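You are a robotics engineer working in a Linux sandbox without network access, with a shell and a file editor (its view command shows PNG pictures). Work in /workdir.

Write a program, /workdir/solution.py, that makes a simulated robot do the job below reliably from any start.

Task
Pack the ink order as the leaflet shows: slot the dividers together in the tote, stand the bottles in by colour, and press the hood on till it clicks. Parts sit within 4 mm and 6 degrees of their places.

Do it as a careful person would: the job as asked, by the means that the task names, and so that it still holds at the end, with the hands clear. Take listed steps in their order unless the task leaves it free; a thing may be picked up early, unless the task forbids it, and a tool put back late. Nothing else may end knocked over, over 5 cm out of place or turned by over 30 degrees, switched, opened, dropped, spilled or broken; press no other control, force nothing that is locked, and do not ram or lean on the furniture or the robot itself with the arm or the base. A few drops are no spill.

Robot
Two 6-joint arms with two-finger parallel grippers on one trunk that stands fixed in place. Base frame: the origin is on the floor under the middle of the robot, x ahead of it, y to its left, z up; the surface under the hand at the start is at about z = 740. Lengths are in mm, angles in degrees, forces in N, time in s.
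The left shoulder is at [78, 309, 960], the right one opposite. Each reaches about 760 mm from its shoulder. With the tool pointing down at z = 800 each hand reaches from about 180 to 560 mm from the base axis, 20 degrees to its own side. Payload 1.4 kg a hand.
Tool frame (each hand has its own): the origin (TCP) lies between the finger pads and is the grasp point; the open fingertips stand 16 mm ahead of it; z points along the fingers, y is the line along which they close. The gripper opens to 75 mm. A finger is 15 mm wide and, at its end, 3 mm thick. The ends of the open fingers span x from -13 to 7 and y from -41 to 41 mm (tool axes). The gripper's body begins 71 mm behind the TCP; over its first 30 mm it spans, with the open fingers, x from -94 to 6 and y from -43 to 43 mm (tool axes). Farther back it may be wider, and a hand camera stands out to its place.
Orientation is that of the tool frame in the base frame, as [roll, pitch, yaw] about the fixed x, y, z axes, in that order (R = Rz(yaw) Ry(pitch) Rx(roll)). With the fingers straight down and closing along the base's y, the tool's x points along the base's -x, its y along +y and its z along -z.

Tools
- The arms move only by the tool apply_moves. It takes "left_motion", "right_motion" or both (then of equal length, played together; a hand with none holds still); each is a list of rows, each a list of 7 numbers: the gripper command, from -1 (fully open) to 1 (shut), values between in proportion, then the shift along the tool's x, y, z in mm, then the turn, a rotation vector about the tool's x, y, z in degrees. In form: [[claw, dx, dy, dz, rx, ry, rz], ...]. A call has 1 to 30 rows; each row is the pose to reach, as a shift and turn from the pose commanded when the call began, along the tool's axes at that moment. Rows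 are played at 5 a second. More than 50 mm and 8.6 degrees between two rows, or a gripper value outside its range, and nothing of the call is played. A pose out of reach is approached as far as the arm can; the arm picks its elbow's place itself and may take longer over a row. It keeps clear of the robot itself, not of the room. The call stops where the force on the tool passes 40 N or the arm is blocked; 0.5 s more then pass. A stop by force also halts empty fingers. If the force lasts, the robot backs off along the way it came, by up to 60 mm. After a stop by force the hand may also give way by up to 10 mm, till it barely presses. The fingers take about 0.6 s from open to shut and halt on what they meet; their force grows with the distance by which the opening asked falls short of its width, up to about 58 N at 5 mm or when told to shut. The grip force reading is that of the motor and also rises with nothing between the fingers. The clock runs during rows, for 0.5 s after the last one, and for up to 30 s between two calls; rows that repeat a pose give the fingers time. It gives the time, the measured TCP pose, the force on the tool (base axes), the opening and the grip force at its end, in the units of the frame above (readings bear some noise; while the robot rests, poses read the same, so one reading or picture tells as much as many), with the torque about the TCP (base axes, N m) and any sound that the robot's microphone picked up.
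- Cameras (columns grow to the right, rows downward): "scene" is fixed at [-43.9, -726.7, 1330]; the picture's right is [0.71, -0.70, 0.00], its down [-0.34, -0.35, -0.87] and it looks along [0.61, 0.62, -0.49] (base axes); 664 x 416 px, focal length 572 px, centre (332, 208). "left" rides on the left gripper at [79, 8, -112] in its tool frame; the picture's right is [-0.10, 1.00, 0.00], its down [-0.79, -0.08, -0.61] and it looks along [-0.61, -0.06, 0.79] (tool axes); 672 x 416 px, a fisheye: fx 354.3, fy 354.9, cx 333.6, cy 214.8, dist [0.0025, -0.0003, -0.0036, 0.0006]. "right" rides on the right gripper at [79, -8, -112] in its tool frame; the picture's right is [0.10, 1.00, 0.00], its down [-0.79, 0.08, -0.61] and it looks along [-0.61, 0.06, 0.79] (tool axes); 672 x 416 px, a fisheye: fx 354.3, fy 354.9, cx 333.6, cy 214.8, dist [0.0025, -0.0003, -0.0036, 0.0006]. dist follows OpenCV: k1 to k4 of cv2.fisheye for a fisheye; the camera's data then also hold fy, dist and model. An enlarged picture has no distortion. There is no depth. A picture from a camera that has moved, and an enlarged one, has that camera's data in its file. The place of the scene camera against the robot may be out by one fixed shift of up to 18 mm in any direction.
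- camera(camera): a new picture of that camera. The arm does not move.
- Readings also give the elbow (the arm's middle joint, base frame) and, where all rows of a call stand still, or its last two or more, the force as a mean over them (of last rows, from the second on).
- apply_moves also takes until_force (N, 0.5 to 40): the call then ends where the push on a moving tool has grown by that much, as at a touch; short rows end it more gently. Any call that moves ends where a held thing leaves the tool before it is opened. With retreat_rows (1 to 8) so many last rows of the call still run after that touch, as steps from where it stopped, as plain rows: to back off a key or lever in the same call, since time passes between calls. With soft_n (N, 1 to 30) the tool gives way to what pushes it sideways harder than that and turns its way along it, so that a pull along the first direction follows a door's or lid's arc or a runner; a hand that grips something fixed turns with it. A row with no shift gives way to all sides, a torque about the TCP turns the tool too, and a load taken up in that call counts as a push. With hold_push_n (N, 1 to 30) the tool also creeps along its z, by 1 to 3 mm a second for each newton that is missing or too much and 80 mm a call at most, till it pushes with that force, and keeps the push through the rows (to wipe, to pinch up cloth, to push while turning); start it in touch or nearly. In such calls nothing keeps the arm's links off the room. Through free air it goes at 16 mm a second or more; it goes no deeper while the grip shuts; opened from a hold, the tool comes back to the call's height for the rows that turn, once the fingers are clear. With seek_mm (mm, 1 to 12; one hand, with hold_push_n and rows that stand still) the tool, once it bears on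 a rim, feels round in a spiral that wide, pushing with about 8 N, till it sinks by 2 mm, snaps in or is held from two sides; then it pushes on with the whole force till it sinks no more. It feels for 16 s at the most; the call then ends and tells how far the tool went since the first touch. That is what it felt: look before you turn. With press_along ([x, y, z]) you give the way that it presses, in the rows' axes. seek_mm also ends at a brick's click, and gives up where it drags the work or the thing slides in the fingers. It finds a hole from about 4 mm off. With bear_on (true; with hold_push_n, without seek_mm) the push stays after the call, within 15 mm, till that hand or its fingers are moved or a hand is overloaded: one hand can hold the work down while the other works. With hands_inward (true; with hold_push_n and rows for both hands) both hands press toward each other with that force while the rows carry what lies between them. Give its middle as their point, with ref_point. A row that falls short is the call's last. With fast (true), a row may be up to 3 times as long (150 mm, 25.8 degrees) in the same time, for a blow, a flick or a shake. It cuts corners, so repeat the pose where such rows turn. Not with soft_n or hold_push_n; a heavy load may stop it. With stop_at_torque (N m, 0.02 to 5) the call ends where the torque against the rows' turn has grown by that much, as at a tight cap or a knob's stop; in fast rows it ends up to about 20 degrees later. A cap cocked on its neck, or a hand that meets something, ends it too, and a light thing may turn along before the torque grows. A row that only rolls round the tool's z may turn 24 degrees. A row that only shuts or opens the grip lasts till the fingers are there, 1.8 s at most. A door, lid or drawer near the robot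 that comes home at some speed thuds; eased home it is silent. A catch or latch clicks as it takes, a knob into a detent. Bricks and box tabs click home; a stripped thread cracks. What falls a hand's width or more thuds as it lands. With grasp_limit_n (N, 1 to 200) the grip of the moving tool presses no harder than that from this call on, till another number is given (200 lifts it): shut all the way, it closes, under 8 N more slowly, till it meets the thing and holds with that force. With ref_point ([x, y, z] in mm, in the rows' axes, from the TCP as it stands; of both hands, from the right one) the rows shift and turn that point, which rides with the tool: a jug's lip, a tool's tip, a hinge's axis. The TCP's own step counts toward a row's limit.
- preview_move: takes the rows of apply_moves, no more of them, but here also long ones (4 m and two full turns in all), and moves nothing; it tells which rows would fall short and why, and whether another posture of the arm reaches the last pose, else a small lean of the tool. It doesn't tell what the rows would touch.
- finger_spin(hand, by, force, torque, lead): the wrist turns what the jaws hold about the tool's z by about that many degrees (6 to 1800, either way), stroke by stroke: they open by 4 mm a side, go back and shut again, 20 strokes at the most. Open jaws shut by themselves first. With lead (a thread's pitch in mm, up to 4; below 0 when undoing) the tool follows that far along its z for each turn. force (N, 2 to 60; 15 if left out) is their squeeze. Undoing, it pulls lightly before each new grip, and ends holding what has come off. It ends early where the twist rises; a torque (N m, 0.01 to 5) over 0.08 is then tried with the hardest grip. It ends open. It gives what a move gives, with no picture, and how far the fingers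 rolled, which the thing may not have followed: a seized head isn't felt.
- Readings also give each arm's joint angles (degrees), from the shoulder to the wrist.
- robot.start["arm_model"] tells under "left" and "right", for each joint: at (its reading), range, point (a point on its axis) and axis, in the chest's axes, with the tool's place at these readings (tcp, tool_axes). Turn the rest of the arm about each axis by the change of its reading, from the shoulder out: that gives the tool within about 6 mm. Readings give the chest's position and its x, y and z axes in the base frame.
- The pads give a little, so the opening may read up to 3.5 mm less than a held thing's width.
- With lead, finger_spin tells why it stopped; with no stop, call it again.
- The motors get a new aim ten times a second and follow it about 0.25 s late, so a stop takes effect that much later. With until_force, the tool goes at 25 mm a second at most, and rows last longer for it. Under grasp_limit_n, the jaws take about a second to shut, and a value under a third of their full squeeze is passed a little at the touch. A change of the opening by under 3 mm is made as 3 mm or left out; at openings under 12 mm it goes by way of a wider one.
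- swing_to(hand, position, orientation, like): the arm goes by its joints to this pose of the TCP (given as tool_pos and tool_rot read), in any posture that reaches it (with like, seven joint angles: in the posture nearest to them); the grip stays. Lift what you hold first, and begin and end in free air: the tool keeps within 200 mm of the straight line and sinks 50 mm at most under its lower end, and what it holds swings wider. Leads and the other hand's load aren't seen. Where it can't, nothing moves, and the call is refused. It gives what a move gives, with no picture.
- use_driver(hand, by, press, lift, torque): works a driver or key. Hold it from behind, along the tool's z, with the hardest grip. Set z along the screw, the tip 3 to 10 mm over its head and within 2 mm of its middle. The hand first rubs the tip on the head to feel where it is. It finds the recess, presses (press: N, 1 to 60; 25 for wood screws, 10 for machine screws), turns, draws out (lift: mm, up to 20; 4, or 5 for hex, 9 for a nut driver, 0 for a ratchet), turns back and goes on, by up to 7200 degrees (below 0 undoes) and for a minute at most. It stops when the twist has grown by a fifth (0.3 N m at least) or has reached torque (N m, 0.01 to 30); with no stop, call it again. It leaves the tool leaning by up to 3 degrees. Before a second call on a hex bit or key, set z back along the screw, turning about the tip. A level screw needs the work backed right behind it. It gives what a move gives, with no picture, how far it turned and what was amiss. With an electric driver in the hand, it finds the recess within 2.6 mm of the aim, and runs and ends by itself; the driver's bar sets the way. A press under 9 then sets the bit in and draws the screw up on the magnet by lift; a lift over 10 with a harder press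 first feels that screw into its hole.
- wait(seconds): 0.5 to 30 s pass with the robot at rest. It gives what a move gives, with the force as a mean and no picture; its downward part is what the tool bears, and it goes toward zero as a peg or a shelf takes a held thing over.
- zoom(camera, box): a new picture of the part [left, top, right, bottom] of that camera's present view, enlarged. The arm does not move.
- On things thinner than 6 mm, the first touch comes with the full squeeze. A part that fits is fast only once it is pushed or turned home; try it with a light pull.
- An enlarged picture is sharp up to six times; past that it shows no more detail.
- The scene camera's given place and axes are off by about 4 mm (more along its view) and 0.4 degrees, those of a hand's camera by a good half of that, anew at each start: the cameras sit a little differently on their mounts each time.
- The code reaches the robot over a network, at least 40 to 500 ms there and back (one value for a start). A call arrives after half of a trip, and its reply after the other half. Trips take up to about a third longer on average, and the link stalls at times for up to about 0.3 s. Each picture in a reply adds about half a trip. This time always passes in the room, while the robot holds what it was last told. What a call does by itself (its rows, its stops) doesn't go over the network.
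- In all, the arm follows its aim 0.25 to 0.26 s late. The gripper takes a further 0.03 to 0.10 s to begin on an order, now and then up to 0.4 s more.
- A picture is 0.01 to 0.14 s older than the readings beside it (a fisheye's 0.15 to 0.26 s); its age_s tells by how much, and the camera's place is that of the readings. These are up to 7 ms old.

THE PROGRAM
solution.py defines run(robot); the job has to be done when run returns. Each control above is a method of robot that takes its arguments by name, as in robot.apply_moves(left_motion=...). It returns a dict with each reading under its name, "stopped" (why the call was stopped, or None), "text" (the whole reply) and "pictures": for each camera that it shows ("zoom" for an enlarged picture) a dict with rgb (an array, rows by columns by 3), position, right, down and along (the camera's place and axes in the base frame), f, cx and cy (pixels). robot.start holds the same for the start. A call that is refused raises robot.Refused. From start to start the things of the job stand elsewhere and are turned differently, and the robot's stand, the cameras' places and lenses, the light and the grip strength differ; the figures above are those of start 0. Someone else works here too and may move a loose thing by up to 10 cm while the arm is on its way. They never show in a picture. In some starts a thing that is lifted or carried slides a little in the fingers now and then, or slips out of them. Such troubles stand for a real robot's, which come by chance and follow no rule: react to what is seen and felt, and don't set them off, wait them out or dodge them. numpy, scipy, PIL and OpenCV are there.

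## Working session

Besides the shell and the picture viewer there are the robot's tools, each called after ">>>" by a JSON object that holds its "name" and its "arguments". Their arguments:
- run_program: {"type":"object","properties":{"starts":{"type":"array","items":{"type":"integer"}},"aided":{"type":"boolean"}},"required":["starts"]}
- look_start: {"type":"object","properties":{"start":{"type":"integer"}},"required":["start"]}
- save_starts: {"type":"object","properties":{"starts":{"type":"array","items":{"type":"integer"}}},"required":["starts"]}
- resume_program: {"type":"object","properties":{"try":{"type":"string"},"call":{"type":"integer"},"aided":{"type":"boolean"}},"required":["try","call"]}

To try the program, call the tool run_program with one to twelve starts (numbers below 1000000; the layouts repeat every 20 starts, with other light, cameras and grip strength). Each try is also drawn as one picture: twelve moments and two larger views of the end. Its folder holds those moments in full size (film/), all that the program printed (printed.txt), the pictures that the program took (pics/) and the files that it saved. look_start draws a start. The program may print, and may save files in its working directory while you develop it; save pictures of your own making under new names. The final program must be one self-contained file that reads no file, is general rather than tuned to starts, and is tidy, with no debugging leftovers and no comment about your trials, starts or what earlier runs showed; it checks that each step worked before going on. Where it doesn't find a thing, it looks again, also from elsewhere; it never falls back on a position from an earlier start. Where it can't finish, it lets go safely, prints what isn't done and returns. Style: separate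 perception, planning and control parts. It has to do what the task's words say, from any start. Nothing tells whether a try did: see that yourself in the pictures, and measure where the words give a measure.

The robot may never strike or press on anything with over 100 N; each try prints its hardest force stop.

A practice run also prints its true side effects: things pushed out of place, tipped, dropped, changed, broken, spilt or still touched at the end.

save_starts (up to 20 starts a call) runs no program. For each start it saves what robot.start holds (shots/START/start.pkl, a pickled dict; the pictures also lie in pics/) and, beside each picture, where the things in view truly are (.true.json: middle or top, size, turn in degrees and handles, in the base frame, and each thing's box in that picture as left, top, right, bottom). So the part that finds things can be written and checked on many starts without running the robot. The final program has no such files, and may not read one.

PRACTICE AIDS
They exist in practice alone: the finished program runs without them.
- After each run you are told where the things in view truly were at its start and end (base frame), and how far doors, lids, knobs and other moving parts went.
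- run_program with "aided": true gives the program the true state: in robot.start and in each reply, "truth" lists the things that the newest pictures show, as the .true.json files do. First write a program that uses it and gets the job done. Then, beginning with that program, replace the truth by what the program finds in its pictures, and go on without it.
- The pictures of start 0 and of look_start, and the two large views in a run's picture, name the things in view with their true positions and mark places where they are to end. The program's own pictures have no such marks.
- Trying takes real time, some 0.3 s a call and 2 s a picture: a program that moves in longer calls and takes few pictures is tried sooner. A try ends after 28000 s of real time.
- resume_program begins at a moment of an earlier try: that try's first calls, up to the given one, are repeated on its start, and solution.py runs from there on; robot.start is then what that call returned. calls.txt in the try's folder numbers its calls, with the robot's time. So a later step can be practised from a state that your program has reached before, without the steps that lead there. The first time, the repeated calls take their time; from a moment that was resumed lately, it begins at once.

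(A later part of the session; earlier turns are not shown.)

```bash
cd /workdir; cat src/10_geometry.py src/20_models.py
```

```text
import itertools
from dataclasses import dataclass, replace
from functools import partial

import cv2
import numpy as np
from scipy.ndimage import distance_transform_edt
from scipy.spatial import ConvexHull
from scipy.spatial.transform import Rotation

# =============================================================================
# Geometry.  Lengths are in mm, angles in degrees, poses are 4 x 4 matrices.
# =============================================================================

UP = np.array([0.0, 0.0, 1.0])


def turn(vector):
    """Rotation matrix of a rotation vector."""
    return cv2.Rodrigues(np.radians(np.asarray(vector, float)))[0]


def turn_of(matrix):
    """Rotation vector of a rotation matrix."""
    return Rotation.from_matrix(matrix[:3, :3]).as_rotvec(degrees=True)


def pose(position=(0, 0, 0), rotation=None):
    result = np.eye(4)
    result[:3, 3] = position
    if rotation is not None:
        result[:3, :3] = rotation
    return result


def upright(position, yaw=0.0):
    return pose(position, turn([0, 0, yaw]))


def lying(position, heading):
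    """A frame with its x axis up and its z axis level, along a heading."""
    return pose(position, turn([0, 0, heading + 180]) @ turn([0, -90, 0]))


def yaw_of(frame):
    return np.degrees(np.arctan2(frame[1, 0], frame[0, 0]))


def inverse(frame):
    return pose(-frame[:3, :3].T @ frame[:3, 3], frame[:3, :3].T)


def apply(frame, points):
    return np.asarray(points, float) @ frame[:3, :3].T + frame[:3, 3]


def nudge(frame, step):
    """The frame after a shift and a turn along its own axes."""
    return frame @ pose(step[:3], turn(step[3:]))


def offset(start, end):
    """The shift and turn, along the axes of start, that lead to end."""
    change = inverse(start) @ end
    return np.r_[change[:3, 3], turn_of(change)]


def shifted(frame, shift):
    return pose(shift) @ frame


def turned_about(frame, point, rotation_vector):
    return pose(point) @ pose(rotation=turn(rotation_vector)) @ pose(-np.asarray(point)) @ frame


def slopes_of(function, size, step=1e-3):
    """The Jacobian at zero of a function of a vector."""
    here = function(np.zeros(size))
    return np.array([function(step * e) - here for e in np.eye(size)]).T / step


def nearest_rotation(columns):
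    u, _, v = np.linalg.svd(np.array(columns, float).T)
    return u @ v


def unit(vectors):
    return vectors / (np.linalg.norm(vectors, axis=-1, keepdims=True) + 1e-12)


def angle_between(a, b):
    return np.degrees(np.arccos(np.clip(unit(a) @ unit(b), -1, 1)))


def wrap(angle, period=360.0):
    return (angle + period / 2) % period - period / 2


def tool_rotation(heading, lean):
    """Fingers down and closing level, leaning forward along the heading."""
    return turn([0, 0, heading]) @ turn([0, -lean, 0]) @ np.diag([-1.0, 1.0, -1.0])


def bounding_ball(points):
    middle = (points.min(0) + points.max(0)) / 2
    return middle, np.linalg.norm(points - middle, axis=1).max()


class Solid:
    """A convex piece of one material: its bounding planes and its edges."""

    def __init__(self, corners, material, edged=True):
        self.corners = np.array(corners, float)
        self.material = material
        hull = ConvexHull(self.corners)
        self.planes = np.unique(hull.equations.round(5), axis=0)
        self.edges = []
        for face, others in enumerate(hull.neighbors if edged else []):
            for other in others[others > face]:
                if hull.equations[face, :3] @ hull.equations[other, :3] < 0.98:
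                    ends = np.intersect1d(hull.simplices[face], hull.simplices[other])
                    self.edges.append(self.corners[ends])


def block(xs, ys, zs, material, edged=True):
    return Solid(list(itertools.product(xs, ys, zs)), material, edged)


class Body:
    """A rigid thing, made of convex solids."""

    def __init__(self, solids):
        self.solids = solids
        self.materials = np.array([solid.material for solid in solids])
        most = max(len(solid.planes) for solid in solids)
        self.planes = np.array([np.resize(s.planes, (most, 4)) for s in solids], np.float32)
        self.corners = np.vstack([solid.corners for solid in solids])
        self.middle, self.radius = bounding_ball(self.corners)

    def outline(self, eye, spacing):
        """Points along the edges, with the edges' directions."""
        points, directions = [np.zeros((0, 3))], [np.zeros((0, 3))]
        for start, end in (edge for solid in self.solids for edge in solid.edges):
            length = np.linalg.norm(end - start)
            if length > 2.5:
                count = int(np.ceil(length / spacing))
                points.append(start + np.outer((np.arange(count) + 0.5) / count, end - start))
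                directions.append(np.tile((end - start) / length, (count, 1)))
        return np.vstack(points), np.vstack(directions)

    def hit(self, eye, rays):
        """Distance, material and face normal where unit rays first meet the body."""
        distance = np.full(len(rays), np.inf)
        material = np.zeros(len(rays), int)
        normal = np.zeros((len(rays), 3))
        to_middle = self.middle - eye
        ahead = np.maximum(rays @ to_middle, 0)
        near = np.flatnonzero(to_middle @ to_middle - ahead ** 2 < self.radius ** 2)
        if len(near):
            height = self.planes[..., :3] @ eye.astype(np.float32) + self.planes[..., 3]
            slope = self.planes[..., :3] @ rays[near].T.astype(np.float32) + np.float32(1e-9)
            crossing = -height[..., None] / slope
            entries = np.where(slope < 0, crossing, np.float32(-np.inf))
            entry = entries.max(1)
            leave = np.where(slope > 0, crossing, np.float32(np.inf)).min(1)
            entry[(entry > leave) | (entry < 0)] = np.inf
            first, index = entry.argmin(0), np.arange(len(near))
            distance[near] = entry[first, index]
            material[near] = self.materials[first]
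            normal[near] = self.planes[first, entries[first, :, index].argmax(1), :3]
        return distance, material, normal

    def clearance(self, points):
        """A lower bound on each point's distance from the body; negative inside."""
        heights = self.planes[..., :3] @ points.T.astype(np.float32) + self.planes[..., 3:]
        return heights.max(1).min(0)


class RoundBody(Body):
    """A body turned about its z axis, from bands (r0, z0, r1, z1, material)."""

    def __init__(self, bands, sides=24):
        self.bands = bands
        angles = np.linspace(0, 2 * np.pi, sides, endpoint=False)
        ring = np.c_[np.cos(angles), np.sin(angles)]
        super().__init__([
            Solid([[*(r * p), z] for r, z in ((r0, z0), (r1, z1)) for p in ring], material, False)
            for r0, z0, r1, z1, material in bands])

    def outline(self, eye, spacing):
        points, directions = [], []
        for r, z in {end for band in self.bands for end in (band[:2], band[2:4])}:
            angles = np.linspace(0, 2 * np.pi, int(2 * np.pi * r / spacing), endpoint=False)
            points.append(np.c_[r * np.cos(angles), r * np.sin(angles), np.full(len(angles), z)])
            directions.append(np.c_[-np.sin(angles), np.cos(angles), 0 * angles])
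        for r0, z0, r1, z1, _ in self.bands:
            grazing = (r0 + (r1 - r0) / (z1 - z0) * (eye[2] - z0)) / (np.hypot(*eye[:2]) + 1e-9)
            count = int(np.ceil((z1 - z0) / spacing))
            for side in (-1, 1) if abs(grazing) < 1 else ():
                angle = np.arctan2(eye[1], eye[0]) + side * np.arccos(grazing)
                start, end = (np.array([r * np.cos(angle), r * np.sin(angle), z])
                              for r, z in ((r0, z0), (r1, z1)))
                points.append(start + np.outer((np.arange(count) + 0.5) / count, end - start))
                directions.append(np.tile(unit(end - start), (count, 1)))
        return np.vstack(points), np.vstack(directions)


class RoundedBlock(Body):
    """A block with rounded edges, which show only in its silhouette, and solids fixed to it."""

    def __init__(self, centre, half_sizes, rounding, material, solids=()):
        self.centre, self.rounding = np.array(centre), rounding
        inner = np.subtract(half_sizes, rounding)
        self.core = Body([block(*np.transpose([centre - inner, centre + inner]), material)])
        ball = unit(np.array(list(itertools.product((-1, 0, 1), repeat=3)), float))
        corners = (self.core.corners[:, None] + rounding * ball).reshape(-1, 3)
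        super().__init__([Solid(corners, material, False), *solids])

    def outline(self, eye, spacing):
        points, directions = self.core.outline(eye, spacing / 2)
        outward = (points - self.centre) * (np.abs(directions) < 0.5)
        normals = unit(np.cross(directions, points - eye))
        normals *= np.sign(np.sum(normals * outward, 1, keepdims=True))
        grazed = np.all(normals * outward >= -1e-6, 1)
        rounded = (points + self.rounding * normals)[grazed], directions[grazed]
        return [np.vstack(parts) for parts in zip(rounded, super().outline(eye, spacing))]


class Group:
    """Several (body, pose) pairs that are seen as one body."""

    def __init__(self, parts):
        self.parts = parts
        self.corners = np.vstack([apply(frame, body.corners) for body, frame in parts])
        self.middle, self.radius = bounding_ball(self.corners)

    def outline(self, eye, spacing):
        lines = [(frame, *body.outline(apply(inverse(frame), eye), spacing)) for body, frame in self.parts]
        return (np.vstack([apply(frame, points) for frame, points, _ in lines]),
                np.vstack([directions @ frame[:3, :3].T for frame, _, directions in lines]))

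    def hit(self, eye, rays):
        return trace([(body, shifted(frame, -eye)) for body, frame in self.parts], rays)[:3]


def trace(placed, rays):
    """What rays from the origin meet among (body, pose) pairs: distance, material, normal and index."""
    distance = np.full(len(rays), 1e5)
    material, owner = np.full(len(rays), OTHER), np.full(len(rays), -1)
    normal = np.zeros((len(rays), 3))
    for index, (body, frame) in enumerate(placed):
        found = body.hit(inverse(frame)[:3, 3], rays @ frame[:3, :3])
        nearer = found[0] < distance
        distance[nearer], material[nearer], owner[nearer] = found[0][nearer], found[1][nearer], index
        normal[nearer] = found[2][nearer] @ frame[:3, :3].T
    return distance, material, normal, owner


# =============================================================================
# The shapes of the things and of the hand.
# =============================================================================

OTHER, HAND, PLASTIC, WOOD, CARD, LABEL, BLACK, BLUE, RED, YELLOW, PLAIN, GLASS = range(12)

TABLE = 740.0
TOTE_INSIDE, TOTE_OUTSIDE = (74.5, 99.5), (77.55, 102.55)   # half sizes; its y axis is the long one
TOTE_FLOOR, TOTE_RIM, TOTE_FLANGE = 7.6, 61.9, 49.2
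PITCH = 50.0                    # from cell to cell
LONG, SHORT, DIVIDER_HEIGHT = 197.0, 147.0, 72.0
DIVIDER_TOP = TOTE_FLOOR + DIVIDER_HEIGHT
RACK_FLOOR, RACK_PITCH, RACK_BARS = 6.0, 38.0, 24.0
BOTTLE_RADIUS, BOTTLE_HEIGHT, CAP_RADIUS = 21.5, 102.0, 13.0
HOOD_SIZE = (105.5, 80.5, 67.5)     # half length, half width, height
HANDLE_SIZE, HANDLE_CENTRE = (34.8, 8.0, 12.8), (0, 0, 80.8)    # half sizes
CAP_CENTRE = (0, 0, BOTTLE_HEIGHT - 9)
FULL_OPENING = 75.0
# Sections of a finger in the tool frame: z, x from, x to, thickness.
FINGER = np.array([(16, -8.9, 4.9, 2.9), (0, -19.6, 5.6, 4.4), (-30, -55, 5.5, 14.2), (-58, -95, 6, 23)])
FINGERTIP = np.array([1.0, 0.0, 16.0])     # where the shut fingers bear when they press


def tote_body():
    """The tote, over the origin on the table."""
    (a, b), wall = TOTE_INSIDE, TOTE_OUTSIDE[0] - TOTE_INSIDE[0]
    solids = [block((-a - wall, a + wall), (-b - wall, b + wall), (4.5, TOTE_FLOOR), PLASTIC),
              block((-a - wall - 0.2, -a - wall), (-60.1, 60.1), (13.5, 37.5), LABEL)]
    section = [(0, TOTE_FLOOR), (wall, TOTE_FLOOR), (wall, 58.85), (0.8, TOTE_RIM), (0, TOTE_RIM)]
    rib = [(2, TOTE_FLOOR), (5.25, TOTE_FLOOR), (5.25, 61.1), (4.95, 61.1), (2, 55.8)]
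    flange = (TOTE_FLANGE - 4.6, TOTE_FLANGE)
    for s in (-1, 1):
        solids += [
            Solid([(s * (a + d), e * (b + d), z) for d, z in section for e in (-1, 1)], PLASTIC),
            Solid([(e * (a + d), s * (b + d), z) for d, z in section for e in (-1, 1)], PLASTIC),
            block((s * (a + wall), s * (a + 9)), (-b - wall, b + wall), flange, PLASTIC),
            block((-a - 9, a + 9), (s * (b + wall), s * (b + 9)), flange, PLASTIC)]
        for e in (-1, 1):
            solids += [Solid([(e * PITCH / 2 + k * d, s * y, z) for d, z in rib for y in (b, b - 6)],
                             PLASTIC) for k in (-1, 1)]
    return Body(solids)


def nest_body():
    """The wooden nest, in which the tote has about a millimetre of play."""
    solids = [block((-94.35, 94.35), (-119.3, 119.3), (0, 4.5), WOOD)]
    for e, s in itertools.product((-1, 1), repeat=2):
        solids += [block((e * 94.35, e * 78.85), (s * 103.8, s * 69.7), (4.5, 17.2), WOOD),
                   block((e * 94.35, e * 44.75), (s * 119.3, s * 103.8), (4.5, 17.2), WOOD)]
    return Body(solids)


def divider_body(length):
    """A divider along x, standing on the origin: long with slots up, short with slots down."""
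    slots = (-PITCH, 0, PITCH) if length == LONG else (-PITCH / 2, PITCH / 2)
    cuts, root, top = [-length / 2, *slots, length / 2], 35.3, DIVIDER_HEIGHT

    def flank(x, side):
        if x not in slots:
            return [(x, root), (x, top)]
        return [(x + 2 * side, root), (x + 2 * side, top - 6.2), (x + 5 * side, top)]

    faces = [[(x, z) for x in (cuts[0], cuts[-1]) for z in (0, root)]]
    faces += [flank(left, 1) + flank(right, -1) for left, right in zip(cuts, cuts[1:])]
    return Body([Solid([(x, y, z if length == LONG else top - z) for x, z in face for y in (-1.5, 1.5)],
                       CARD) for face in faces])


def rack_body():
    """The empty rack, standing on the origin; its grooves run along x."""
    solids = [block((-61, 61), (-95, 95), (0, RACK_FLOOR), WOOD)]
    solids += [block((-60, 60), (y + 2 * s, y + 12 * s), (RACK_FLOOR, RACK_BARS), WOOD)
               for y in RACK_PITCH * np.arange(-2, 3) for s in (-1, 1)]
    return Body(solids)


def bottle_body(colour):
    r = BOTTLE_RADIUS
    return RoundBody([(r, 0, r, 24.4, PLAIN), (21.85, 24.4, 21.85, 49.6, LABEL),
                      (r, 49.6, r, 68, colour), (r, 68, 10, 82, colour),
                      (CAP_RADIUS, 82, CAP_RADIUS, BOTTLE_HEIGHT, colour)])


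def hood_body(walls):
    """The hood along x, standing on the origin, or its handle alone."""
    a, b, top = HOOD_SIZE
    return RoundedBlock(HANDLE_CENTRE, HANDLE_SIZE, 3.3, YELLOW,
                        [block((-a, a), (-b, b), (0, top), GLASS)] * walls)


def hand_body(opening, margin=0.0):
    """Fingers, body and wrist in the tool frame, grown by a margin."""
    half, m = opening / 2, margin
    wide = max(43, half + 24) + m
    sections = (FINGER + [[m, 0, 0, 0], [0] * 4, [0] * 4, [0] * 4]).tolist()
    solids = [block((-95 - m, 7 + m), (-wide, wide), (-92, -56 + m), HAND, False),
              block((-86, -14 + m), (-30 - m, 30 + m), (-200, -92), HAND, False)]
    for s in (-1, 1):
        solids += [Solid([(x, s * y, z) for z, x0, x1, thick in pair
                          for x in (x0 - m, x1 + m) for y in (half - m, half + thick + m)], HAND, False)
                   for pair in zip(sections, sections[1:])]
    return Body(solids)


def fingertips_body():
    """The ends of the fully open fingers, for finding them in the hand's own picture."""
    return Body([Solid([(x, s * y, z) for z, x0, x1, thick in FINGER[:2] for x in (x0, x1)
                        for y in (FULL_OPENING / 2, FULL_OPENING / 2 + thick)], PLAIN) for s in (-1, 1)])


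def hand_probes(opening):
    """Points on the fingers, and on the rest of the hand, for telling what it would touch."""
    half, wide = opening / 2, max(43, opening / 2 + 24)
    fingers = [(x, s * y, z) for z in (16, 8, 0, -8, -18, -30, -44) for s in (-1, 1)
               for x0, x1, thick in [[np.interp(-z, -FINGER[:, 0], FINGER[:, k]) for k in (1, 2, 3)]]
               for x in np.linspace(x0, x1, 3) for y in (half, half + thick)]
    rest = [(x, y, z) for x in (-95, -60, -25, 7) for y in np.linspace(-wide, wide, 5) for z in (-58, -92)]
    rest += list(itertools.product((73, 88, 102), (-20, 0, 20), (-137, -123, -109)))
    rest += [(x, 0, -123) for x in (15, 35, 55)]
    rest += [(-44 + 38 * np.cos(a), 38 * np.sin(a), z) for a in np.arange(6) * np.pi / 3
             for z in (-130, -180, -240)]
    return np.array(fingers), np.array(rest, float)


TOTE, NEST, RACK = tote_body(), nest_body(), rack_body()
DIVIDERS = {length: divider_body(length) for length in (LONG, SHORT)}
BOTTLES = {colour: bottle_body(colour) for colour in (BLACK, BLUE, RED)}
COLOUR_NAMES = {BLACK: "black", BLUE: "blue", RED: "red"}
BOTTLE_TOP = np.array([(r * np.cos(a), r * np.sin(a), z) for a in np.arange(8) * np.pi / 4
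                       for r, z in ((10, BOTTLE_HEIGHT), (18, 71))])
BOTTLE_FLANKS = np.array([(0, s * y, z) for s in (-1, 0, 1)
                          for y, z in ((18, 4), (18, 25), (18, 45), (18, 66), (10, 84), (10, 99))])
CELLS = {BLACK: [(0, y * PITCH, TOTE_FLOOR) for y in (-1.5, -0.5, 0.5, 1.5)],
         BLUE: [(x * PITCH, y * PITCH, TOTE_FLOOR) for x in (-1, 1) for y in (-0.5, 0.5)],
         RED: [(x * PITCH, y * PITCH, TOTE_FLOOR) for x in (-1, 1) for y in (-1.5, 1.5)]}
DIVIDER_SEATS = ([(upright([x, 0, TOTE_FLOOR], -90), LONG) for x in (PITCH / 2, -PITCH / 2)]
                 + [(upright([0, y, TOTE_FLOOR]), SHORT) for y in (-PITCH, 0, PITCH)])
RACK_LENGTHS = (SHORT, SHORT, SHORT, LONG, LONG)
RACK_PLACES = [pose([0, RACK_PITCH * (i - 2), RACK_FLOOR]) for i in range(5)]
HOOD, HANDLE = hood_body(walls=True), hood_body(walls=False)
HOOD_SEAT = upright([0, 0, TOTE_FLANGE], -90)
BOTTLE_HULL = RoundBody([(23, 0, 23, 74, OTHER), (14.5, 74, 14.5, BOTTLE_HEIGHT, OTHER)], sides=8)
TOTE_HULL = Body(
    [block((-95, 95), (-120, 120), (0, 18), OTHER)]
    + [block((74.5 * s, 83.5 * s), (-108.5, 108.5), (0, TOTE_RIM), OTHER) for s in (-1, 1)]
    + [block((-83.5, 83.5), (93.5 * s, 108.5 * s), (0, TOTE_RIM), OTHER) for s in (-1, 1)])
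RACK_HULL = Body([block((-61, 61), (-95, 95), (0, RACK_BARS), OTHER)])
# The room that the leaflet may take up, in the tote's frame.
LEAFLET_HULL = Body([Solid([(x, y, z) for x, z in ((125, 0), (215, 270), (400, 0), (400, 270))
                            for y in (-240, 240)], OTHER)])
```

```bash
cd /workdir; cat src/25_kinematics.py src/30_vision.py
```

```text
# =============================================================================
# The arms' kinematics.
# =============================================================================

class Linkage:
    """One arm: a swivel, three parallel joints, a sideways wrist joint and a roll."""

    def __init__(self, start, side):
        model = start["arm_model"][side]
        used = np.linalg.norm(model["axis"], axis=1) > 0.5
        self.at, self.limits = np.array(model["at"])[used], np.array(model["range"])[used]
        self.points = np.array(model["point"])[used] + start["chest position"]
        self.axes = unit(np.array(model["axis"])[used])
        self.tool = pose(np.add(model["tcp"], start["chest position"]), nearest_rotation(model["tool_axes"]))
        _, shoulder, elbow, pitch, swing, roll = self.points
        wrist = roll + self.axes[5] * ((swing - roll) @ self.axes[5])
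        self.wrist = apply(inverse(self.tool), wrist)
        self.lengths = np.linalg.norm(np.diff([shoulder, elbow, pitch, wrist], axis=0), axis=1)
        angles = self._angles(self.tool)[0]
        self.signs = np.sign(wrap(self._angles(self.forward(self.at + 1)[0])[0] - angles))
        self.zero = self.at - self.signs * angles

    def forward(self, joints):
        """The tool's pose, and each joint's point and axis."""
        frame, points, axes = np.eye(4), [], []
        for point, axis, change in zip(self.points, self.axes, joints - self.at):
            points.append(apply(frame, point))
            axes.append(frame[:3, :3] @ axis)
            rotation = turn(axis * change)
            frame = frame @ pose(point - rotation @ point, rotation)
        return frame @ self.tool, np.array(points), np.array(axes)

    def _angles(self, tools):
        upper, lower, hand = self.lengths
        x, z = tools[..., :3, 0], tools[..., :3, 2]
        wrist = tools[..., :3, :3] @ self.wrist + tools[..., :3, 3]
        out = unit((wrist - self.points[0]) * [1, 1, 0])
        left = np.cross(UP, out)
        link = unit(z - left * np.sum(z * left, -1, keepdims=True))
        span = wrist - hand * link - self.points[1, 2] * UP - self.points[0] * [1, 1, 0]
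        ahead = np.sum(span * out, -1) - np.hypot(*(self.points[1] - self.points[0])[:2])
        far = np.hypot(ahead, span[..., 2])
        bend = np.arccos(np.clip((far ** 2 - upper ** 2 - lower ** 2) / (2 * upper * lower), -1, 1))
        shoulder = np.arctan2(ahead, span[..., 2]) - np.arctan2(lower * np.sin(bend),
                                                                upper + lower * np.cos(bend))
        pitch = np.pi / 2 - np.arctan2(link[..., 2], np.sum(link * out, -1))
        across = np.cross(link, left)
        angles = [np.arctan2(out[..., 1], out[..., 0]), shoulder, bend, pitch - shoulder - bend,
                  np.arcsin(np.sum(z * left, -1)),
                  np.arctan2(np.sum(np.cross(x, across) * z, -1), -np.sum(x * across, -1))]
        return np.degrees(np.stack(angles, -1)), upper + lower - far

    def solve(self, tools):
        """The joint angles for tool poses, and the reach that is left, in mm."""
        angles, slack = self._angles(np.asarray(tools))
        return wrap(self.signs * angles + self.zero), slack

    def room(self, joints):
        """The degrees left to the nearest joint limit, or to a nearly straight elbow."""
        to_limit = np.minimum(joints - self.limits[:, 0], self.limits[:, 1] - joints).min(-1)
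        return np.minimum(2 * (to_limit - 1.5), joints[..., 2] - self.zero[2] - 19)


# =============================================================================
# Perception, part 1: pictures, colours, and fitting shapes to their edges.
# =============================================================================

# For each material the range of log(red / green) and log(blue / green).
HUES = {
    PLASTIC: ((-0.36, 0.04), (0.00, 0.36)),
    WOOD: ((0.02, 0.75), (-0.80, -0.15)),
    CARD: ((-0.05, 0.55), (-0.85, -0.15)),
    LABEL: ((-0.20, 0.20), (-0.22, 0.18)),
    BLACK: ((-0.28, 0.22), (-0.25, 0.28)),
    BLUE: ((-1.50, -0.15), (0.42, 1.60)),
    RED: ((0.70, 3.00), (-0.50, 0.60)),
    YELLOW: ((0.00, 0.45), (-3.00, -0.80)),
}
RIM_HUES = {**HUES, YELLOW: ((0.00, 0.45), (-3.00, -0.20))}     # gloss pales a face that is seen edge-on


def likeness(rgb, material, hues=HUES):
    """How well colours agree with a material, from 0 to 1."""
    if material not in hues:
        return np.ones(rgb.shape[:-1], np.float32)
    logs = np.log(rgb + np.float32(6))
    miss = 0
    for channel, (low, high) in zip((0, 2), hues[material]):
        hue = logs[..., channel] - logs[..., 1]
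        miss = miss + (hue - np.clip(hue, low, high)) ** 2
    return np.exp(-miss / np.float32(2 * 0.06 ** 2))


class View:
    """A picture with its camera.  Points are given in the camera's frame."""

    def __init__(self, picture):
        self.rgb = picture["rgb"].astype(np.float32)
        axes = nearest_rotation([picture[name] for name in ("right", "down", "along")])
        self.camera = pose(picture["position"], axes)
        self.focal = np.array([picture["f"], picture.get("fy", picture["f"])])
        self.centre = np.array([picture["cx"], picture["cy"]]) - 0.5
        self.fisheye = picture.get("model") == "fisheye"
        self.distortion = np.array(picture["dist"] if self.fisheye else np.zeros(4), float)
        self.size = np.array(self.rgb.shape[1::-1])
        self._likeness = {}

    def _bend(self, angle):
        return 1 + sum(k * angle ** (2 * i + 2) for i, k in enumerate(self.distortion))

    def project(self, points):
        points = np.asarray(points, float)
        if not self.fisheye:
            return points[..., :2] / np.maximum(points[..., 2:], 1e-3) * self.focal + self.centre
        angle = np.arctan2(np.linalg.norm(points[..., :2], axis=-1, keepdims=True), points[..., 2:])
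        return unit(points[..., :2]) * angle * self._bend(angle) * self.focal + self.centre

    def rays(self, pixels):
        flat = (np.asarray(pixels, float) - self.centre) / self.focal
        if not self.fisheye:
            return unit(np.concatenate([flat, np.ones_like(flat[..., :1])], -1))
        bent = np.linalg.norm(flat, axis=-1, keepdims=True)
        angle = bent / self._bend(bent)
        return np.concatenate([unit(flat) * np.sin(angle), np.cos(angle)], -1)

    def contains(self, pixels, border=0):
        return np.all((pixels >= border) & (pixels <= self.size - 1 - border), axis=-1)

    def sample(self, pixels):
        """Colours at an array of (rows, columns, 2) pixel places."""
        return cv2.remap(self.rgb, pixels.astype(np.float32), None, cv2.INTER_LINEAR,
                         borderMode=cv2.BORDER_REPLICATE)

    def likeness_at(self, pixels, material, blur):
        """The likeness to a material round (rows, columns, 2) pixel places."""
        if (material, blur) not in self._likeness:
            half = cv2.resize(self.rgb, None, fx=0.5, fy=0.5, interpolation=cv2.INTER_AREA)
            alike = likeness(half, material)
            if material == BLACK:
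                alike *= np.clip(4 - 5 * half[..., 1] / np.median(half[..., 1]), 0, 1)
            self._likeness[material, blur] = cv2.GaussianBlur(alike, (0, 0), blur / 2)
        return cv2.remap(self._likeness[material, blur], (pixels / 2 - 0.25).astype(np.float32), None,
                         cv2.INTER_LINEAR, borderValue=0.3)


class EdgeSet:
    """The visible edge points of one body, and the picture's edges that may be theirs."""

    def __init__(self, view, placed, index, reach, spacing=4.0):
        self.view, self.index, self.spacing = view, index, spacing
        self._predict(placed)
        self._search(reach)

    def _predict(self, placed):
        view, (body, frame) = self.view, placed[self.index]
        points, directions = body.outline(inverse(frame)[:3, 3], self.spacing)
        seen = apply(frame, points)
        pixels = view.project(seen)
        along = view.project(apply(frame, points + 0.5 * directions)) - pixels
        keep = view.contains(pixels, 5) & (seen[:, 2] > 5) & (np.linalg.norm(along, axis=1) > 0.15)
        keep[keep] = trace(placed, unit(seen[keep]))[0] > np.linalg.norm(seen[keep], axis=1) - 1.5
        points, seen, pixels = points[keep], seen[keep], pixels[keep]
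        across = unit(along[keep]) @ np.array([[0.0, 1.0], [-1.0, 0.0]])
        rays = [view.rays(pixels + step * across) for step in (-3.0, -1.0, 1.0, 3.0)]
        depth, material, normal, owner = (
            part.reshape(4, len(points), *part.shape[1:]) for part in trace(placed, np.vstack(rays)))

        def step_between(i, j):
            gap = np.abs(np.sum((rays[j] * depth[j][:, None] - rays[i] * depth[i][:, None]) * normal[i], 1))
            return (gap > 4) & ((owner[i] >= 0) | (owner[j] >= 0)) | (material[i] != material[j])

        def crease_between(i, j):
            return np.linalg.norm(normal[i] - normal[j], axis=1) > 0.45

        crowded = step_between(0, 1) | step_between(2, 3)
        busy = crease_between(0, 1) | crease_between(2, 3)
        keep = ~crowded & (step_between(1, 2) | crease_between(1, 2) & ~busy)
        keep &= (material != HAND).all(0) & (owner[1:3] == self.index).any(0)
        _, first = np.unique(np.round(points[keep] / 0.3), axis=0, return_index=True)
        keep = np.flatnonzero(keep)[first]
        self.points, self.pixels, self.across = points[keep], pixels[keep], across[keep]
        self.sides = material[1:3, keep]
        self.scale = view.focal[0] / np.linalg.norm(seen[keep], axis=1)

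    def _search(self, reach):
        candidates = max(6, int(0.8 * reach))
        self.places, self.merits = np.zeros((2, len(self.points), candidates))
        if not len(self.points):
            return
        half = int(np.clip(reach * np.median(self.scale), 5, 70))
        steps = np.arange(-half - 2, half + 3.0)
        line = self.pixels[:, None] + steps[:, None] * self.across[:, None]
        along = self.across[:, None, ::-1] * [1, -1]
        profile = np.mean([self.view.sample(line + k * along) for k in (-2.4, -0.8, 0.8, 2.4)], 0)
        slope = np.linalg.norm(profile[:, 2:] - profile[:, :-2], axis=2)
        faint = (self.sides == GLASS).any(0) & (self.sides != YELLOW).all(0)
        if faint.any():
            slope[faint] = self._faint_slope(line[faint], along[faint])
        before, here, after = slope[:, :-2], slope[:, 1:-1], slope[:, 2:]
        sides = profile[:, :-4], profile[:, 4:]
        contrast = np.maximum(here - 2.0, 0) / (8 + 0.1 * profile[:, 2:-2].mean(2))
        merit = contrast / (contrast + 0.6) * ((here >= before) & (here > after))
        merit *= self.view.contains(line[:, 2:-2], 2)
        for colours, materials in zip(sides, self.sides):
            for material in np.unique(materials):
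                rows = materials == material
                merit[rows] *= 0.05 + 0.95 * likeness(colours[rows], material, RIM_HUES)
        peak = steps[2:-2] + np.clip(0.5 * (after - before) / (2 * here - before - after + 1e-6), -1, 1)
        best = np.argsort(-merit, axis=1)[:, :candidates]
        self.merits = np.take_along_axis(merit, best, 1)
        self.places = np.take_along_axis(peak, best, 1)

    def _faint_slope(self, line, along):
        """The edges of clear things show only as a step that keeps on along them."""
        profiles = np.array([self.view.sample(line + k * along) for k in np.linspace(-30, 30, 25)])
        steps = np.sort(profiles[:, :, 2:] - profiles[:, :, :-2], axis=0)[7:-7].mean(0)
        return np.minimum(3 * np.linalg.norm(steps, axis=2), 30 + 0.01 * np.linalg.norm(steps, axis=2))

    def moved(self, frame):
        """How far each point has moved across its edge, in pixels, with the body at frame."""
        return np.sum((self.view.project(apply(frame, self.points)) - self.pixels) * self.across, 1)

    def slopes(self, frame):
        """How fast the points move as the body shifts and turns."""
        return slopes_of(lambda step: self.moved(nudge(frame, step)), 6, 0.01).T

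    def equations(self, moved, slopes, blur):
        """The normal equations for a step that takes the points to their likeliest edges."""
        sigma = np.maximum(blur * self.scale, 0.8)
        gaps = self.places - moved[..., None]
        belief = self.merits * np.exp(-0.5 * (gaps / sigma[:, None]) ** 2)
        total = belief.sum(-1)
        weights = total / (total + 0.15) / sigma ** 2 * self.spacing / 12.0
        return (slopes * weights[..., None, :]) @ slopes.T, (weights * (belief * gaps).sum(-1) / (total + 1e-9)) @ slopes.T

    def support(self, moved, blur=0.0):
        """For each point the merit of the edge that it lies on."""
        gaps = (self.places - moved[..., None]) / np.maximum(blur * self.scale, 1.2)[:, None]
        return (self.merits * np.exp(-0.5 * gaps ** 2)).max(-1, initial=0)


@dataclass
class Fit:
    frame: np.ndarray      # the body's pose in the camera's frame
    support: float         # the mean merit of the edges under its outline, 0 to 1
    points: int
    doubt: np.ndarray      # the covariance of its shift and turn

    @property
    def worth(self):
        return self.support * min(self.points, 60)


def fit_body(view, body, expected, spread, others=(), reach=8.0, start=None, spacing=4.0):
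    """Fit one body to the picture's edges, among other bodies that may hide it.

    spread is the covariance of the expected pose's shift and turn along the body's
    axes.  reach is how far its outline may be from the picture's, in mm.
    """
    prior = np.linalg.inv(spread)
    frame = expected if start is None else start
    while True:
        edges = EdgeSet(view, [(body, frame), *others], 0, reach, spacing)
        if len(edges.points) < 8:
            return Fit(frame, 0.0, len(edges.points), spread)
        for blur in reach * np.array([0.5, 0.35, 0.25, 0.18, 0.12, 0.12]):
            information, wish = edges.equations(edges.moved(frame), edges.slopes(frame), blur)
            frame = nudge(frame, np.linalg.solve(information + prior, wish + prior @ offset(frame, expected)))
        if reach < 2.0:
            return Fit(frame, float(edges.support(edges.moved(frame)).mean()), len(edges.points),
                       np.linalg.inv(information + prior))
        reach /= 2.5


def fits_around(view, body, expected, spread, others, centre):
    """Fits from the few best poses that many random guesses about a centre slide to."""
    edges = EdgeSet(view, [(body, centre), *others], 0, 18.0, 5.0)
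    if len(edges.points) < 8:
        return []
    prior, slopes, home = np.linalg.inv(spread), edges.slopes(centre), offset(centre, expected)
    sizes = np.geomspace(0.25, 1.6, 60)[:, None]
    steps = sizes * np.random.default_rng(0).multivariate_normal(np.zeros(6), spread, len(sizes))
    for blur in (3.5, 2.8, 2.2, 1.7, 1.3, 1.0, 1.0):
        information, wish = edges.equations(steps @ slopes, slopes, blur)
        steps += np.linalg.solve(information + prior, (wish + (home - steps) @ prior)[..., None])[..., 0]
    scores = edges.support(steps @ slopes, 1.0).sum(1) - 0.5 * np.sum((steps - home) @ prior * (steps - home), 1)
    chosen = []
    for step in steps[np.argsort(-scores)]:
        if all(np.abs((step - other) @ slopes / edges.scale).max() > 3 for other in chosen):
            chosen.append(step)
    return [fit_body(view, body, expected, spread, others, 4.0, nudge(centre, step)) for step in chosen[:3]]


def colour_probes(view, body, frame, others, step):
    """Points on the body with their materials, and points beside it, where these must be absent."""
    corners = view.project(apply(frame, body.corners))
    pitch = step * view.focal[0] / np.linalg.norm(apply(frame, body.middle))
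    low = np.maximum(corners.min(0) - 4 * pitch, 0)
    high = np.minimum(corners.max(0) + 4 * pitch, view.size)
    nothing = np.zeros((0, 3)), np.zeros(0, int), np.zeros(0)
    if np.any(high - low < 4 * pitch):
        return nothing
    grid = np.stack(np.meshgrid(*(np.arange(a, b, pitch) for a, b in zip(low, high))), -1)
    rays = view.rays(grid.reshape(-1, 2))
    depth, material, _, owner = trace([(body, frame), *others], rays)
    inside = (owner == 0).reshape(grid.shape[:2])
    if not inside.any():
        return nothing
    away, nearest = distance_transform_edt(~inside, return_indices=True)
    nearest = np.ravel_multi_index(nearest, inside.shape).ravel()
    keep = (away.ravel() < 3.1) & (owner <= 0)
    keep &= np.isin(material[nearest], list(HUES))
    points = apply(inverse(frame), rays * depth[nearest, None])
    return points[keep], material[nearest][keep], np.where(owner == 0, 1.0, -0.7)[keep]


def search_body(view, body, expected, spread, others=(), step=9.0, seed=0):
    """A rough pose from the colours alone: rounds of random guesses, each about the last one's best."""
    random = np.random.default_rng(seed)
    prior, cloud, mean = np.linalg.inv(spread), spread, np.zeros(6)
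    for blur in (12, 9, 7, 5, 4, 3, 3, 2, 2, 2):
        frame = nudge(expected, mean)
        points, materials, weights = colour_probes(view, body, frame, others, step)
        if len(points) < 10:
            break
        steps = random.multivariate_normal(mean, cloud, 240)
        turns = Rotation.from_rotvec(steps[:, 3:], degrees=True).as_matrix()
        pixels = view.project(apply(expected, points @ turns.transpose(0, 2, 1) + steps[:, None, :3]))
        score = -0.002 * np.sum(steps @ prior * steps, 1)
        for material in np.unique(materials):
            mine = materials == material
            share = weights[mine] / np.sqrt(mine.sum() * len(mine))
            score += view.likeness_at(pixels[:, mine], material, blur) @ share
        best = steps[np.argsort(-score)[:24]]
        cloud = 0.3 * cloud + 0.7 * (best - mean).T @ (best - mean) / len(best)
        mean = best.mean(0)
    return nudge(expected, mean)


def find_body(view, body, expected, spread, others=(), enough=0.5, tries=4, marker=None):
    """Fit a body near where it is expected, and failing that wherever its colours show it to be."""
    near = best = fit_body(view, body, expected, spread, others)
    marker, fits = marker or body, []
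    for seed in range(tries):
        if seed == 0:
            fits = fits_around(view, body, expected, spread, others, expected)
        elif best.support < enough or best.points < 30:
            start = search_body(view, marker, expected, spread, others, min(9, marker.radius / 10), seed)
            fits = [fit_body(view, body, expected, spread, others, start=start),
                    *fits_around(view, body, expected, spread / 4, others, start)]
        best = max([best, *fits], key=lambda found: found.worth)
    return best if best.worth > 1.08 * near.worth else near
```

```bash
cd /workdir; cat src/40_scene.py
```

```text
# =============================================================================
# Perception, part 2: where the hands and the things truly are.
# =============================================================================

PLAY = np.array([1.5, 1.5, 1.0, 0.5, 0.5, 0.5])     # how far a fit of the tote's contents may mislead


class Failure(Exception):
    """A step that could not be done."""


class Calibration:
    """A Kalman filter over the errors of both arms' readings, with the tote as its landmark.

    An arm has an offset in each joint and one of the tool; the tote has x, y and yaw.
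    """

    def __init__(self, linkages):
        self.linkages = linkages
        self.slices = {"left": slice(0, 12), "right": slice(12, 24)}
        self.state = np.r_[np.zeros(24), 540.0, -30.0, 0.0]
        self.doubt = np.diag(np.r_[np.tile([1, 3, 4, 4, 2, 3.5, 3, 3, 3, 0.5, 0.5, 0.5], 2), 45, 60, 6] ** 2)
        self.last = {side: linkage.at for side, linkage in linkages.items()}
        for side, y in (("left", 150), ("right", -150)):
            joints = linkages[side].solve(pose([480, y, 850], tool_rotation(0, 20)))[0]
            slopes = slopes_of(lambda change: self.tool(side, joints, change)[:3, 3], 27)
            self._update(slopes, np.zeros(3), np.eye(3) * 6.0 ** 2)

    def tool(self, side, joints, change=0):
        errors = (self.state + change)[self.slices[side]]
        return nudge(self.linkages[side].forward(joints + errors[:6])[0], errors[6:])

    def tote(self, change=0):
        x, y, yaw = (self.state + change)[24:]
        return upright([x, y, TABLE], yaw)

    def joints(self, side, tools):
        """The readings at which the tool truly has these poses, and the room left to the limits."""
        linkage, errors = self.linkages[side], self.state[self.slices[side]]
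        joints, slack = linkage.solve(np.asarray(tools) @ inverse(nudge(np.eye(4), errors[6:])))
        return joints - errors[:6], np.minimum(slack, linkage.room(joints - errors[:6]))

    def drift(self, side, joints):
        """The errors change a little with the posture, and the joints have some play."""
        moved = np.abs(joints - self.last[side])
        play = np.minimum(moved, [0.2, 0.1, 0.1, 0.1, 0.1, 0.1]) + 0.012 * moved + 0.02
        shift = 0.3 + 0.02 * np.linalg.norm(moved)
        index = np.arange(27)[self.slices[side]]
        self.doubt[index, index] += np.r_[play, [shift] * 3, [shift / 6] * 3] ** 2
        self.last[side] = joints

    def expect(self, side, joints, mount, place=np.eye(4), on_tote=True):
        """The pose in the camera's frame of a place on the tote or in the room, and its slopes by the state."""
        def seen(change=0):
            where = self.tote(change) @ place if on_tote else place
            return inverse(self.tool(side, joints, change) @ mount) @ where

        self.drift(side, joints)
        expected = seen()
        return expected, slopes_of(lambda change: offset(expected, seen(change)), 27)

    def learn(self, side, joints, mount, fit):
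        """Take in a fit of the tote."""
        noise = fit.doubt + np.diag([0.15, 0.15, 0.15, 0.05, 0.05, 0.05]) ** 2
        before, doubt = self.state.copy(), self.doubt.copy()
        for _ in range(3):
            self.doubt = doubt.copy()
            expected, slopes = self.expect(side, joints, mount)
            surprise = offset(expected, fit.frame) + slopes @ (self.state - before)
            self.state = before.copy()
            self._update(slopes, surprise, noise)

    def _update(self, slopes, surprise, noise):
        gain = self.doubt @ slopes.T @ np.linalg.inv(slopes @ self.doubt @ slopes.T + noise)
        self.state = self.state + gain @ surprise
        self.doubt = self.doubt - gain @ slopes @ self.doubt
        self.doubt = (self.doubt + self.doubt.T) / 2


@dataclass(eq=False)
class Thing:
    name: str
    body: Body                  # its shape in pictures
    hull: Body                  # its shape as an obstacle
    place: np.ndarray           # its pose in its holder's frame
    holder: object = None       # a hand, the tote, the rack, or None for the table
    width: float = 0.0          # where it is gripped
    colour: int = OTHER
    sightings: int = 0          # how often a look over the table has found it

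    @property
    def frame(self):
        return self.place if self.holder is None else self.holder.frame @ self.place

    @property
    def middle(self):
        return apply(self.frame, self.body.middle)

    def move_to(self, frame, holder=None):
        self.holder = holder
        self.place = frame if holder is None else inverse(holder.frame) @ frame


def new_bottle(colour, place, holder=None):
    return Thing(f"{COLOUR_NAMES[colour]} bottle", BOTTLES[colour], BOTTLE_HULL, place, holder, 2 * CAP_RADIUS, colour)


def is_lying(frame):
    return frame[2, 2] < 0.7


def end_for_end(frame):
    """A lying bottle turned round about its label."""
    return frame @ pose([0, 0, 74], turn([180, 0, 0]))


class Tote:
    name, body, hull, holder, colour = "tote", TOTE, TOTE_HULL, None, OTHER

    def __init__(self, calibration):
        self.calibration = calibration

    @property
    def frame(self):
        return self.calibration.tote()


class Scene:
    """What is known of the things, and how pictures bring it up to date."""

    def __init__(self, calibration, hands):
        self.calibration, self.hands = calibration, hands
        self.tote = Tote(calibration)
        self.things = [self.tote]
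        self.rack = Thing("rack", RACK, RACK_HULL, np.eye(4))
        self.hood = Thing("hood", HOOD, HOOD, np.eye(4), width=2 * HANDLE_SIZE[1])
        self.dividers = [Thing("long divider" if length == LONG else "short divider", DIVIDERS[length],
                               DIVIDERS[length], place, self.rack, 3.0)
                         for length, place in zip(RACK_LENGTHS, RACK_PLACES)]

    def add(self, *things):
        self.things += [thing for thing in things if thing not in self.things]

    def forget(self, *things):
        self.things = [thing for thing in self.things if thing not in things]

    def bottles(self, colours=BOTTLES):
        return [thing for thing in self.things if thing.colour in colours]

    def bottle_in(self, cell):
        return next((bottle for bottle in self.bottles() if bottle.holder is self.tote
                     and np.linalg.norm(bottle.place[:2, 3] - cell[:2]) < PITCH / 2), None)

    def all_found(self):
        """Whether there is a bottle for each cell, with those that lie seen more than once."""
        return (all(len(self.bottles([colour])) == len(cells) for colour, cells in CELLS.items())
                and all(bottle.sightings > 1 for bottle in self.bottles() if is_lying(bottle.frame)))

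    def is_packed(self, bottle):
        """Whether a bottle stands on the floor of a cell of its colour."""
        return bottle.holder is self.tote and bottle.place[2, 2] > np.cos(np.radians(5)) and any(
            np.abs(bottle.place[:3, 3] - cell).max() < 6 for cell in CELLS[bottle.colour])

    def hiding(self, hand, *apart):
        """The bodies that may hide something from a hand's camera, in the camera's frame."""
        to_camera = inverse(hand.camera)
        placed = [(hand_body(other.opening, 3 if other is hand else 4), to_camera @ other.frame)
                  for other in self.hands.values()]
        return placed + [(thing.body, to_camera @ thing.frame) for thing in self.things if thing not in apart]

    @staticmethod
    def with_parts(thing, parts):
        return Group([(thing.body, np.eye(4))] + [(part.body, part.place) for part in parts])

    def spread(self, hand, frame, own, on_tote):
        """The doubt about a thing's pose in a hand's picture: its own, and that about the hand."""
        place = inverse(self.tote.frame) @ frame if on_tote else frame
        slopes = self.calibration.expect(hand.side, hand.joints, hand.mount, place, on_tote)[1]
        return np.diag(np.square(own)) + slopes @ self.calibration.doubt @ slopes.T

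    @staticmethod
    def fix_on_fingers(hand, view):
        """Correct the camera's place on a hand by where its picture shows the open fingers."""
        stated, body = inverse(hand.stated_mount), fingertips_body()
        fits = [fit_body(view, body, stated, np.diag([2, 2, 1.2, 0.1, 0.1, 0.1]) ** 2, reach=4.0, spacing=2.0,
                         start=nudge(stated, [x, y, 0, 0, 0, 0]))
                for x, y in itertools.product((-2.5, 0, 2.5), (-3, 0, 3))]
        hand.mount = inverse(max(fits, key=lambda fit: fit.support).frame)

    def fix_on_tote(self, hand, view, least=0.3, loose=None):
        """Correct a hand's readings by where its picture shows the tote.  Tells whether it does.

        What stands in the tote helps to find it, but has some play, so its own edges have the last word.
        """
        parts = [thing for thing in self.things if thing.holder is self.tote and thing not in (self.hood, loose)]
        others = self.hiding(hand, self.tote, *parts)
        whole = Group([(TOTE, np.eye(4)), (NEST, np.eye(4)), *((part.body, part.place) for part in parts)])
        rough = find_body(view, whole, inverse(hand.camera) @ self.tote.frame,
                          self.spread(hand, self.tote.frame, [2, 2, 2, 0.6, 0.6, 0.6], True), others, max(least, 0.4))
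        if rough.support < least or rough.points < 50:
            return False
        others += [(body, rough.frame @ place) for body, place in whole.parts[1:]]
        fit = fit_body(view, TOTE, rough.frame, rough.doubt + np.diag(PLAY) ** 2, others, 4.0)
        self.calibration.learn(hand.side, hand.joints, hand.mount, fit)
        return True

    def measure(self, hand, view, thing, own, least=0.4, guesses=None, tries=4, body=None):
        """Update a thing's pose from a hand's picture; own is the doubt about each guess at it."""
        parts = [divider for divider in self.dividers if divider.holder is thing]
        body = body or self.with_parts(thing, parts)
        others, marker = self.hiding(hand, thing, *parts), HANDLE if thing is self.hood else None
        fit = max((find_body(view, body, inverse(hand.camera) @ guess,
                             self.spread(hand, guess, own, thing.holder is self.tote), others,
                             tries=tries, marker=marker) for guess in guesses or [thing.frame]),
                  key=lambda found: found.worth)
        if fit.support < least or fit.points < 15:
            return False
        thing.move_to(hand.camera @ fit.frame, thing.holder)
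        return True

    def find_rack(self, hand, view):
        """The rack with the dividers that are in it, to the left of the tote."""
        beside = self.tote.frame @ pose([-10, 250, 0])
        for shift, own in (((0, 0), (35, 20)), ((-60, 40), (40, 40)), ((40, 60), (40, 40))):
            if self.measure(hand, view, self.rack, [*own, 1, 0.3, 0.3, 8], 0.48, [shifted(beside, [*shift, 0])]):
                self.add(self.rack, *(divider for divider in self.dividers if divider.holder is self.rack))
                return True
        return False

    def find_hood(self, hand, view):
        """The hood on the table, by its yellow handle."""
        count, _, stats, middles = cv2.connectedComponentsWithStats(
            (likeness(view.rgb, YELLOW) > 0.5).astype(np.uint8))
        for blob in sorted(range(1, count), key=lambda index: -stats[index, cv2.CC_STAT_AREA])[:3]:
            spot = on_level(hand.camera, view.rays(middles[blob]), TABLE + HANDLE_CENTRE[2])
            if stats[blob, cv2.CC_STAT_AREA] < 150 or not 200 < spot[0] < 850:
                continue
            guesses = [upright([*spot[:2], TABLE], yaw) for yaw in range(-90, 90, 30)]
            if self.measure(hand, view, self.hood, [6, 6, 1, 0.3, 0.3, 10], 0.42, guesses, tries=2):
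                self.add(self.hood)
                return True
        return False

    def find_bottles(self, hand, view, toppled=False):
        """Bring the bottles on the table up to date: add the new ones and forget those that are gone."""
        unseen = [bottle for bottle in self.bottles() if bottle.holder is None]
        taken = [(thing.hull, thing.frame) for thing in self.things if thing not in unseen]
        for colour, guess in bottle_guesses(view, hand.camera, toppled):
            middle = apply(guess, BOTTLE_HULL.middle)
            core = apply(guess, [(0, 0, z) for z in (20, 45, 70)])
            marks, share = (BOTTLE_FLANKS, 0.65) if is_lying(guess) else (BOTTLE_TOP, 0.6)
            if (any(body.clearance(apply(inverse(frame), core)).min() < 14 for body, frame in taken)
                    or self.in_view(hand, view, apply(guess, marks), *unseen)[1].mean() < share):
                continue
            known = [old for old in unseen if np.linalg.norm(middle - old.middle) < 38]
            bottle = next((old for old in known if old.colour == colour), None) or new_bottle(colour, guess)
            own, guesses = (([1, 8, 6, 8, 0.3, 0.1], [guess, end_for_end(guess)]) if is_lying(guess)
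                            else ([6, 6, 1, 0.3, 0.3, 0.1], [guess]))
            if self.measure(hand, view, bottle, own, 0.5, guesses, tries=0):
                bottle.sightings += 1
                taken.append((bottle.hull, bottle.frame))
                unseen = [old for old in unseen if old not in known]
                self.forget(*known)
                self.add(bottle)
        self.forget(*[bottle for bottle in unseen if self.colour_share(hand, view, bottle) < 0.35])

    def find_packed(self, hand, view):
        """Bring the bottles in the tote's cells up to date."""
        for cell in itertools.chain(*CELLS.values()):
            known = self.bottle_in(cell)
            missing = [colour for colour in BOTTLES if len(self.bottles([colour])) < len(CELLS[colour])]
            for bottle in [known] if known else [new_bottle(colour, pose(cell), self.tote) for colour in missing]:
                share = self.colour_share(hand, view, bottle)
                if share > 0.6 and self.measure(hand, view, bottle, [1.5, 1.5, 0.3, 0.3, 0.3, 0.1], 0.4, tries=0):
                    self.add(bottle)
                    break
                if share < 0.35:
                    self.forget(bottle)

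    def in_view(self, hand, view, points, *apart):
        """The points' pixels, and which of the points the picture shows."""
        seen = apply(inverse(hand.camera), points)
        pixels = view.project(seen)
        free = trace(self.hiding(hand, *apart), unit(seen))[0] > np.linalg.norm(seen, axis=1)
        return pixels, free & view.contains(pixels, 5) & (seen[:, 2] > 0)

    def colour_share(self, hand, view, bottle):
        """How much of a bottle's top has its colour in a picture; not a number if that is hidden."""
        pixels, shown = self.in_view(hand, view, apply(bottle.frame, BOTTLE_TOP), bottle)
        return view.likeness_at(pixels[None, shown], bottle.colour, 1.5).mean() if shown.mean() > 0.45 else np.nan


def bottle_guesses(view, camera, toppled):
    """The poses on the table where the colours are those of a bottle, as (colour, pose), standing ones first."""
    grid = np.stack(np.meshgrid(np.arange(200, 800, 4), np.arange(-680, 400, 4), TABLE), -1)[:, :, 0]
    facing = np.arctan2(camera[1, 3] - grid[..., 1], camera[0, 3] - grid[..., 0])

    def ring(radius, height, angles):
        return [np.stack([radius * np.cos(a), radius * np.sin(a), height + 0 * a], -1)
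                for a in facing + np.radians(angles)[:, None, None]]

    patterns = [(np.eye(4), [*BOTTLE_TOP, *ring(BOTTLE_RADIUS, 55, [-45, 0, 45])],
                 ring(BOTTLE_RADIUS, 44, [-45, 0, 45]) + ring(CAP_RADIUS + 4, BOTTLE_HEIGHT, [130, 180, 230]))]
    for heading in range(0, 360, 15) if toppled else ():
        frame = lying([0, 0, BOTTLE_RADIUS], heading)
        coloured = [(5, s * y, z) for y, z in ((12, 8), (14, 62), (8, 78), (7, 96)) for s in (-1, 1)]
        plain = [(20, 0, 37), (0, 0, 122), *[(0, s * y, z) for y, z in ((34, 60), (23, 98)) for s in (-1, 1)]]
        patterns.append((frame, apply(frame, coloured), apply(frame, plain)))
    scores = {colour: [] for colour in BOTTLES}
    for _, *parts in patterns:
        parts = [[view.project(apply(inverse(camera), grid + point)) for point in part] for part in parts]
        for colour in BOTTLES:
            inside, beside = (np.mean([view.likeness_at(pixels, colour, 1.0) for pixels in part], 0) for part in parts)
            scores[colour].append(cv2.GaussianBlur(inside - 0.45 * beside, (0, 0), 0.7) * (inside > 0.6))
    for kind in (slice(0, 1), slice(1, None))[:1 + toppled]:
        found = []
        for colour, maps in scores.items():
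            score, which = np.max(maps[kind], 0), np.argmax(maps[kind], 0)
            peaks = (score > 0) & (score == cv2.dilate(score, np.ones((7, 7))))
            found += [(merit, colour, shifted(patterns[kind][index][0], spot))
                      for merit, index, spot in zip(score[peaks], which[peaks], grid[peaks])]
        yield from (item[1:] for item in sorted(found, key=lambda item: -item[0])[:60])


def on_level(camera, rays, height):
    """Where rays from a camera meet a level plane."""
    rays = rays @ camera[:3, :3].T
    return camera[:3, 3] + rays * (height - camera[2, 3]) / np.minimum(rays[..., 2:], -1e-3)
```

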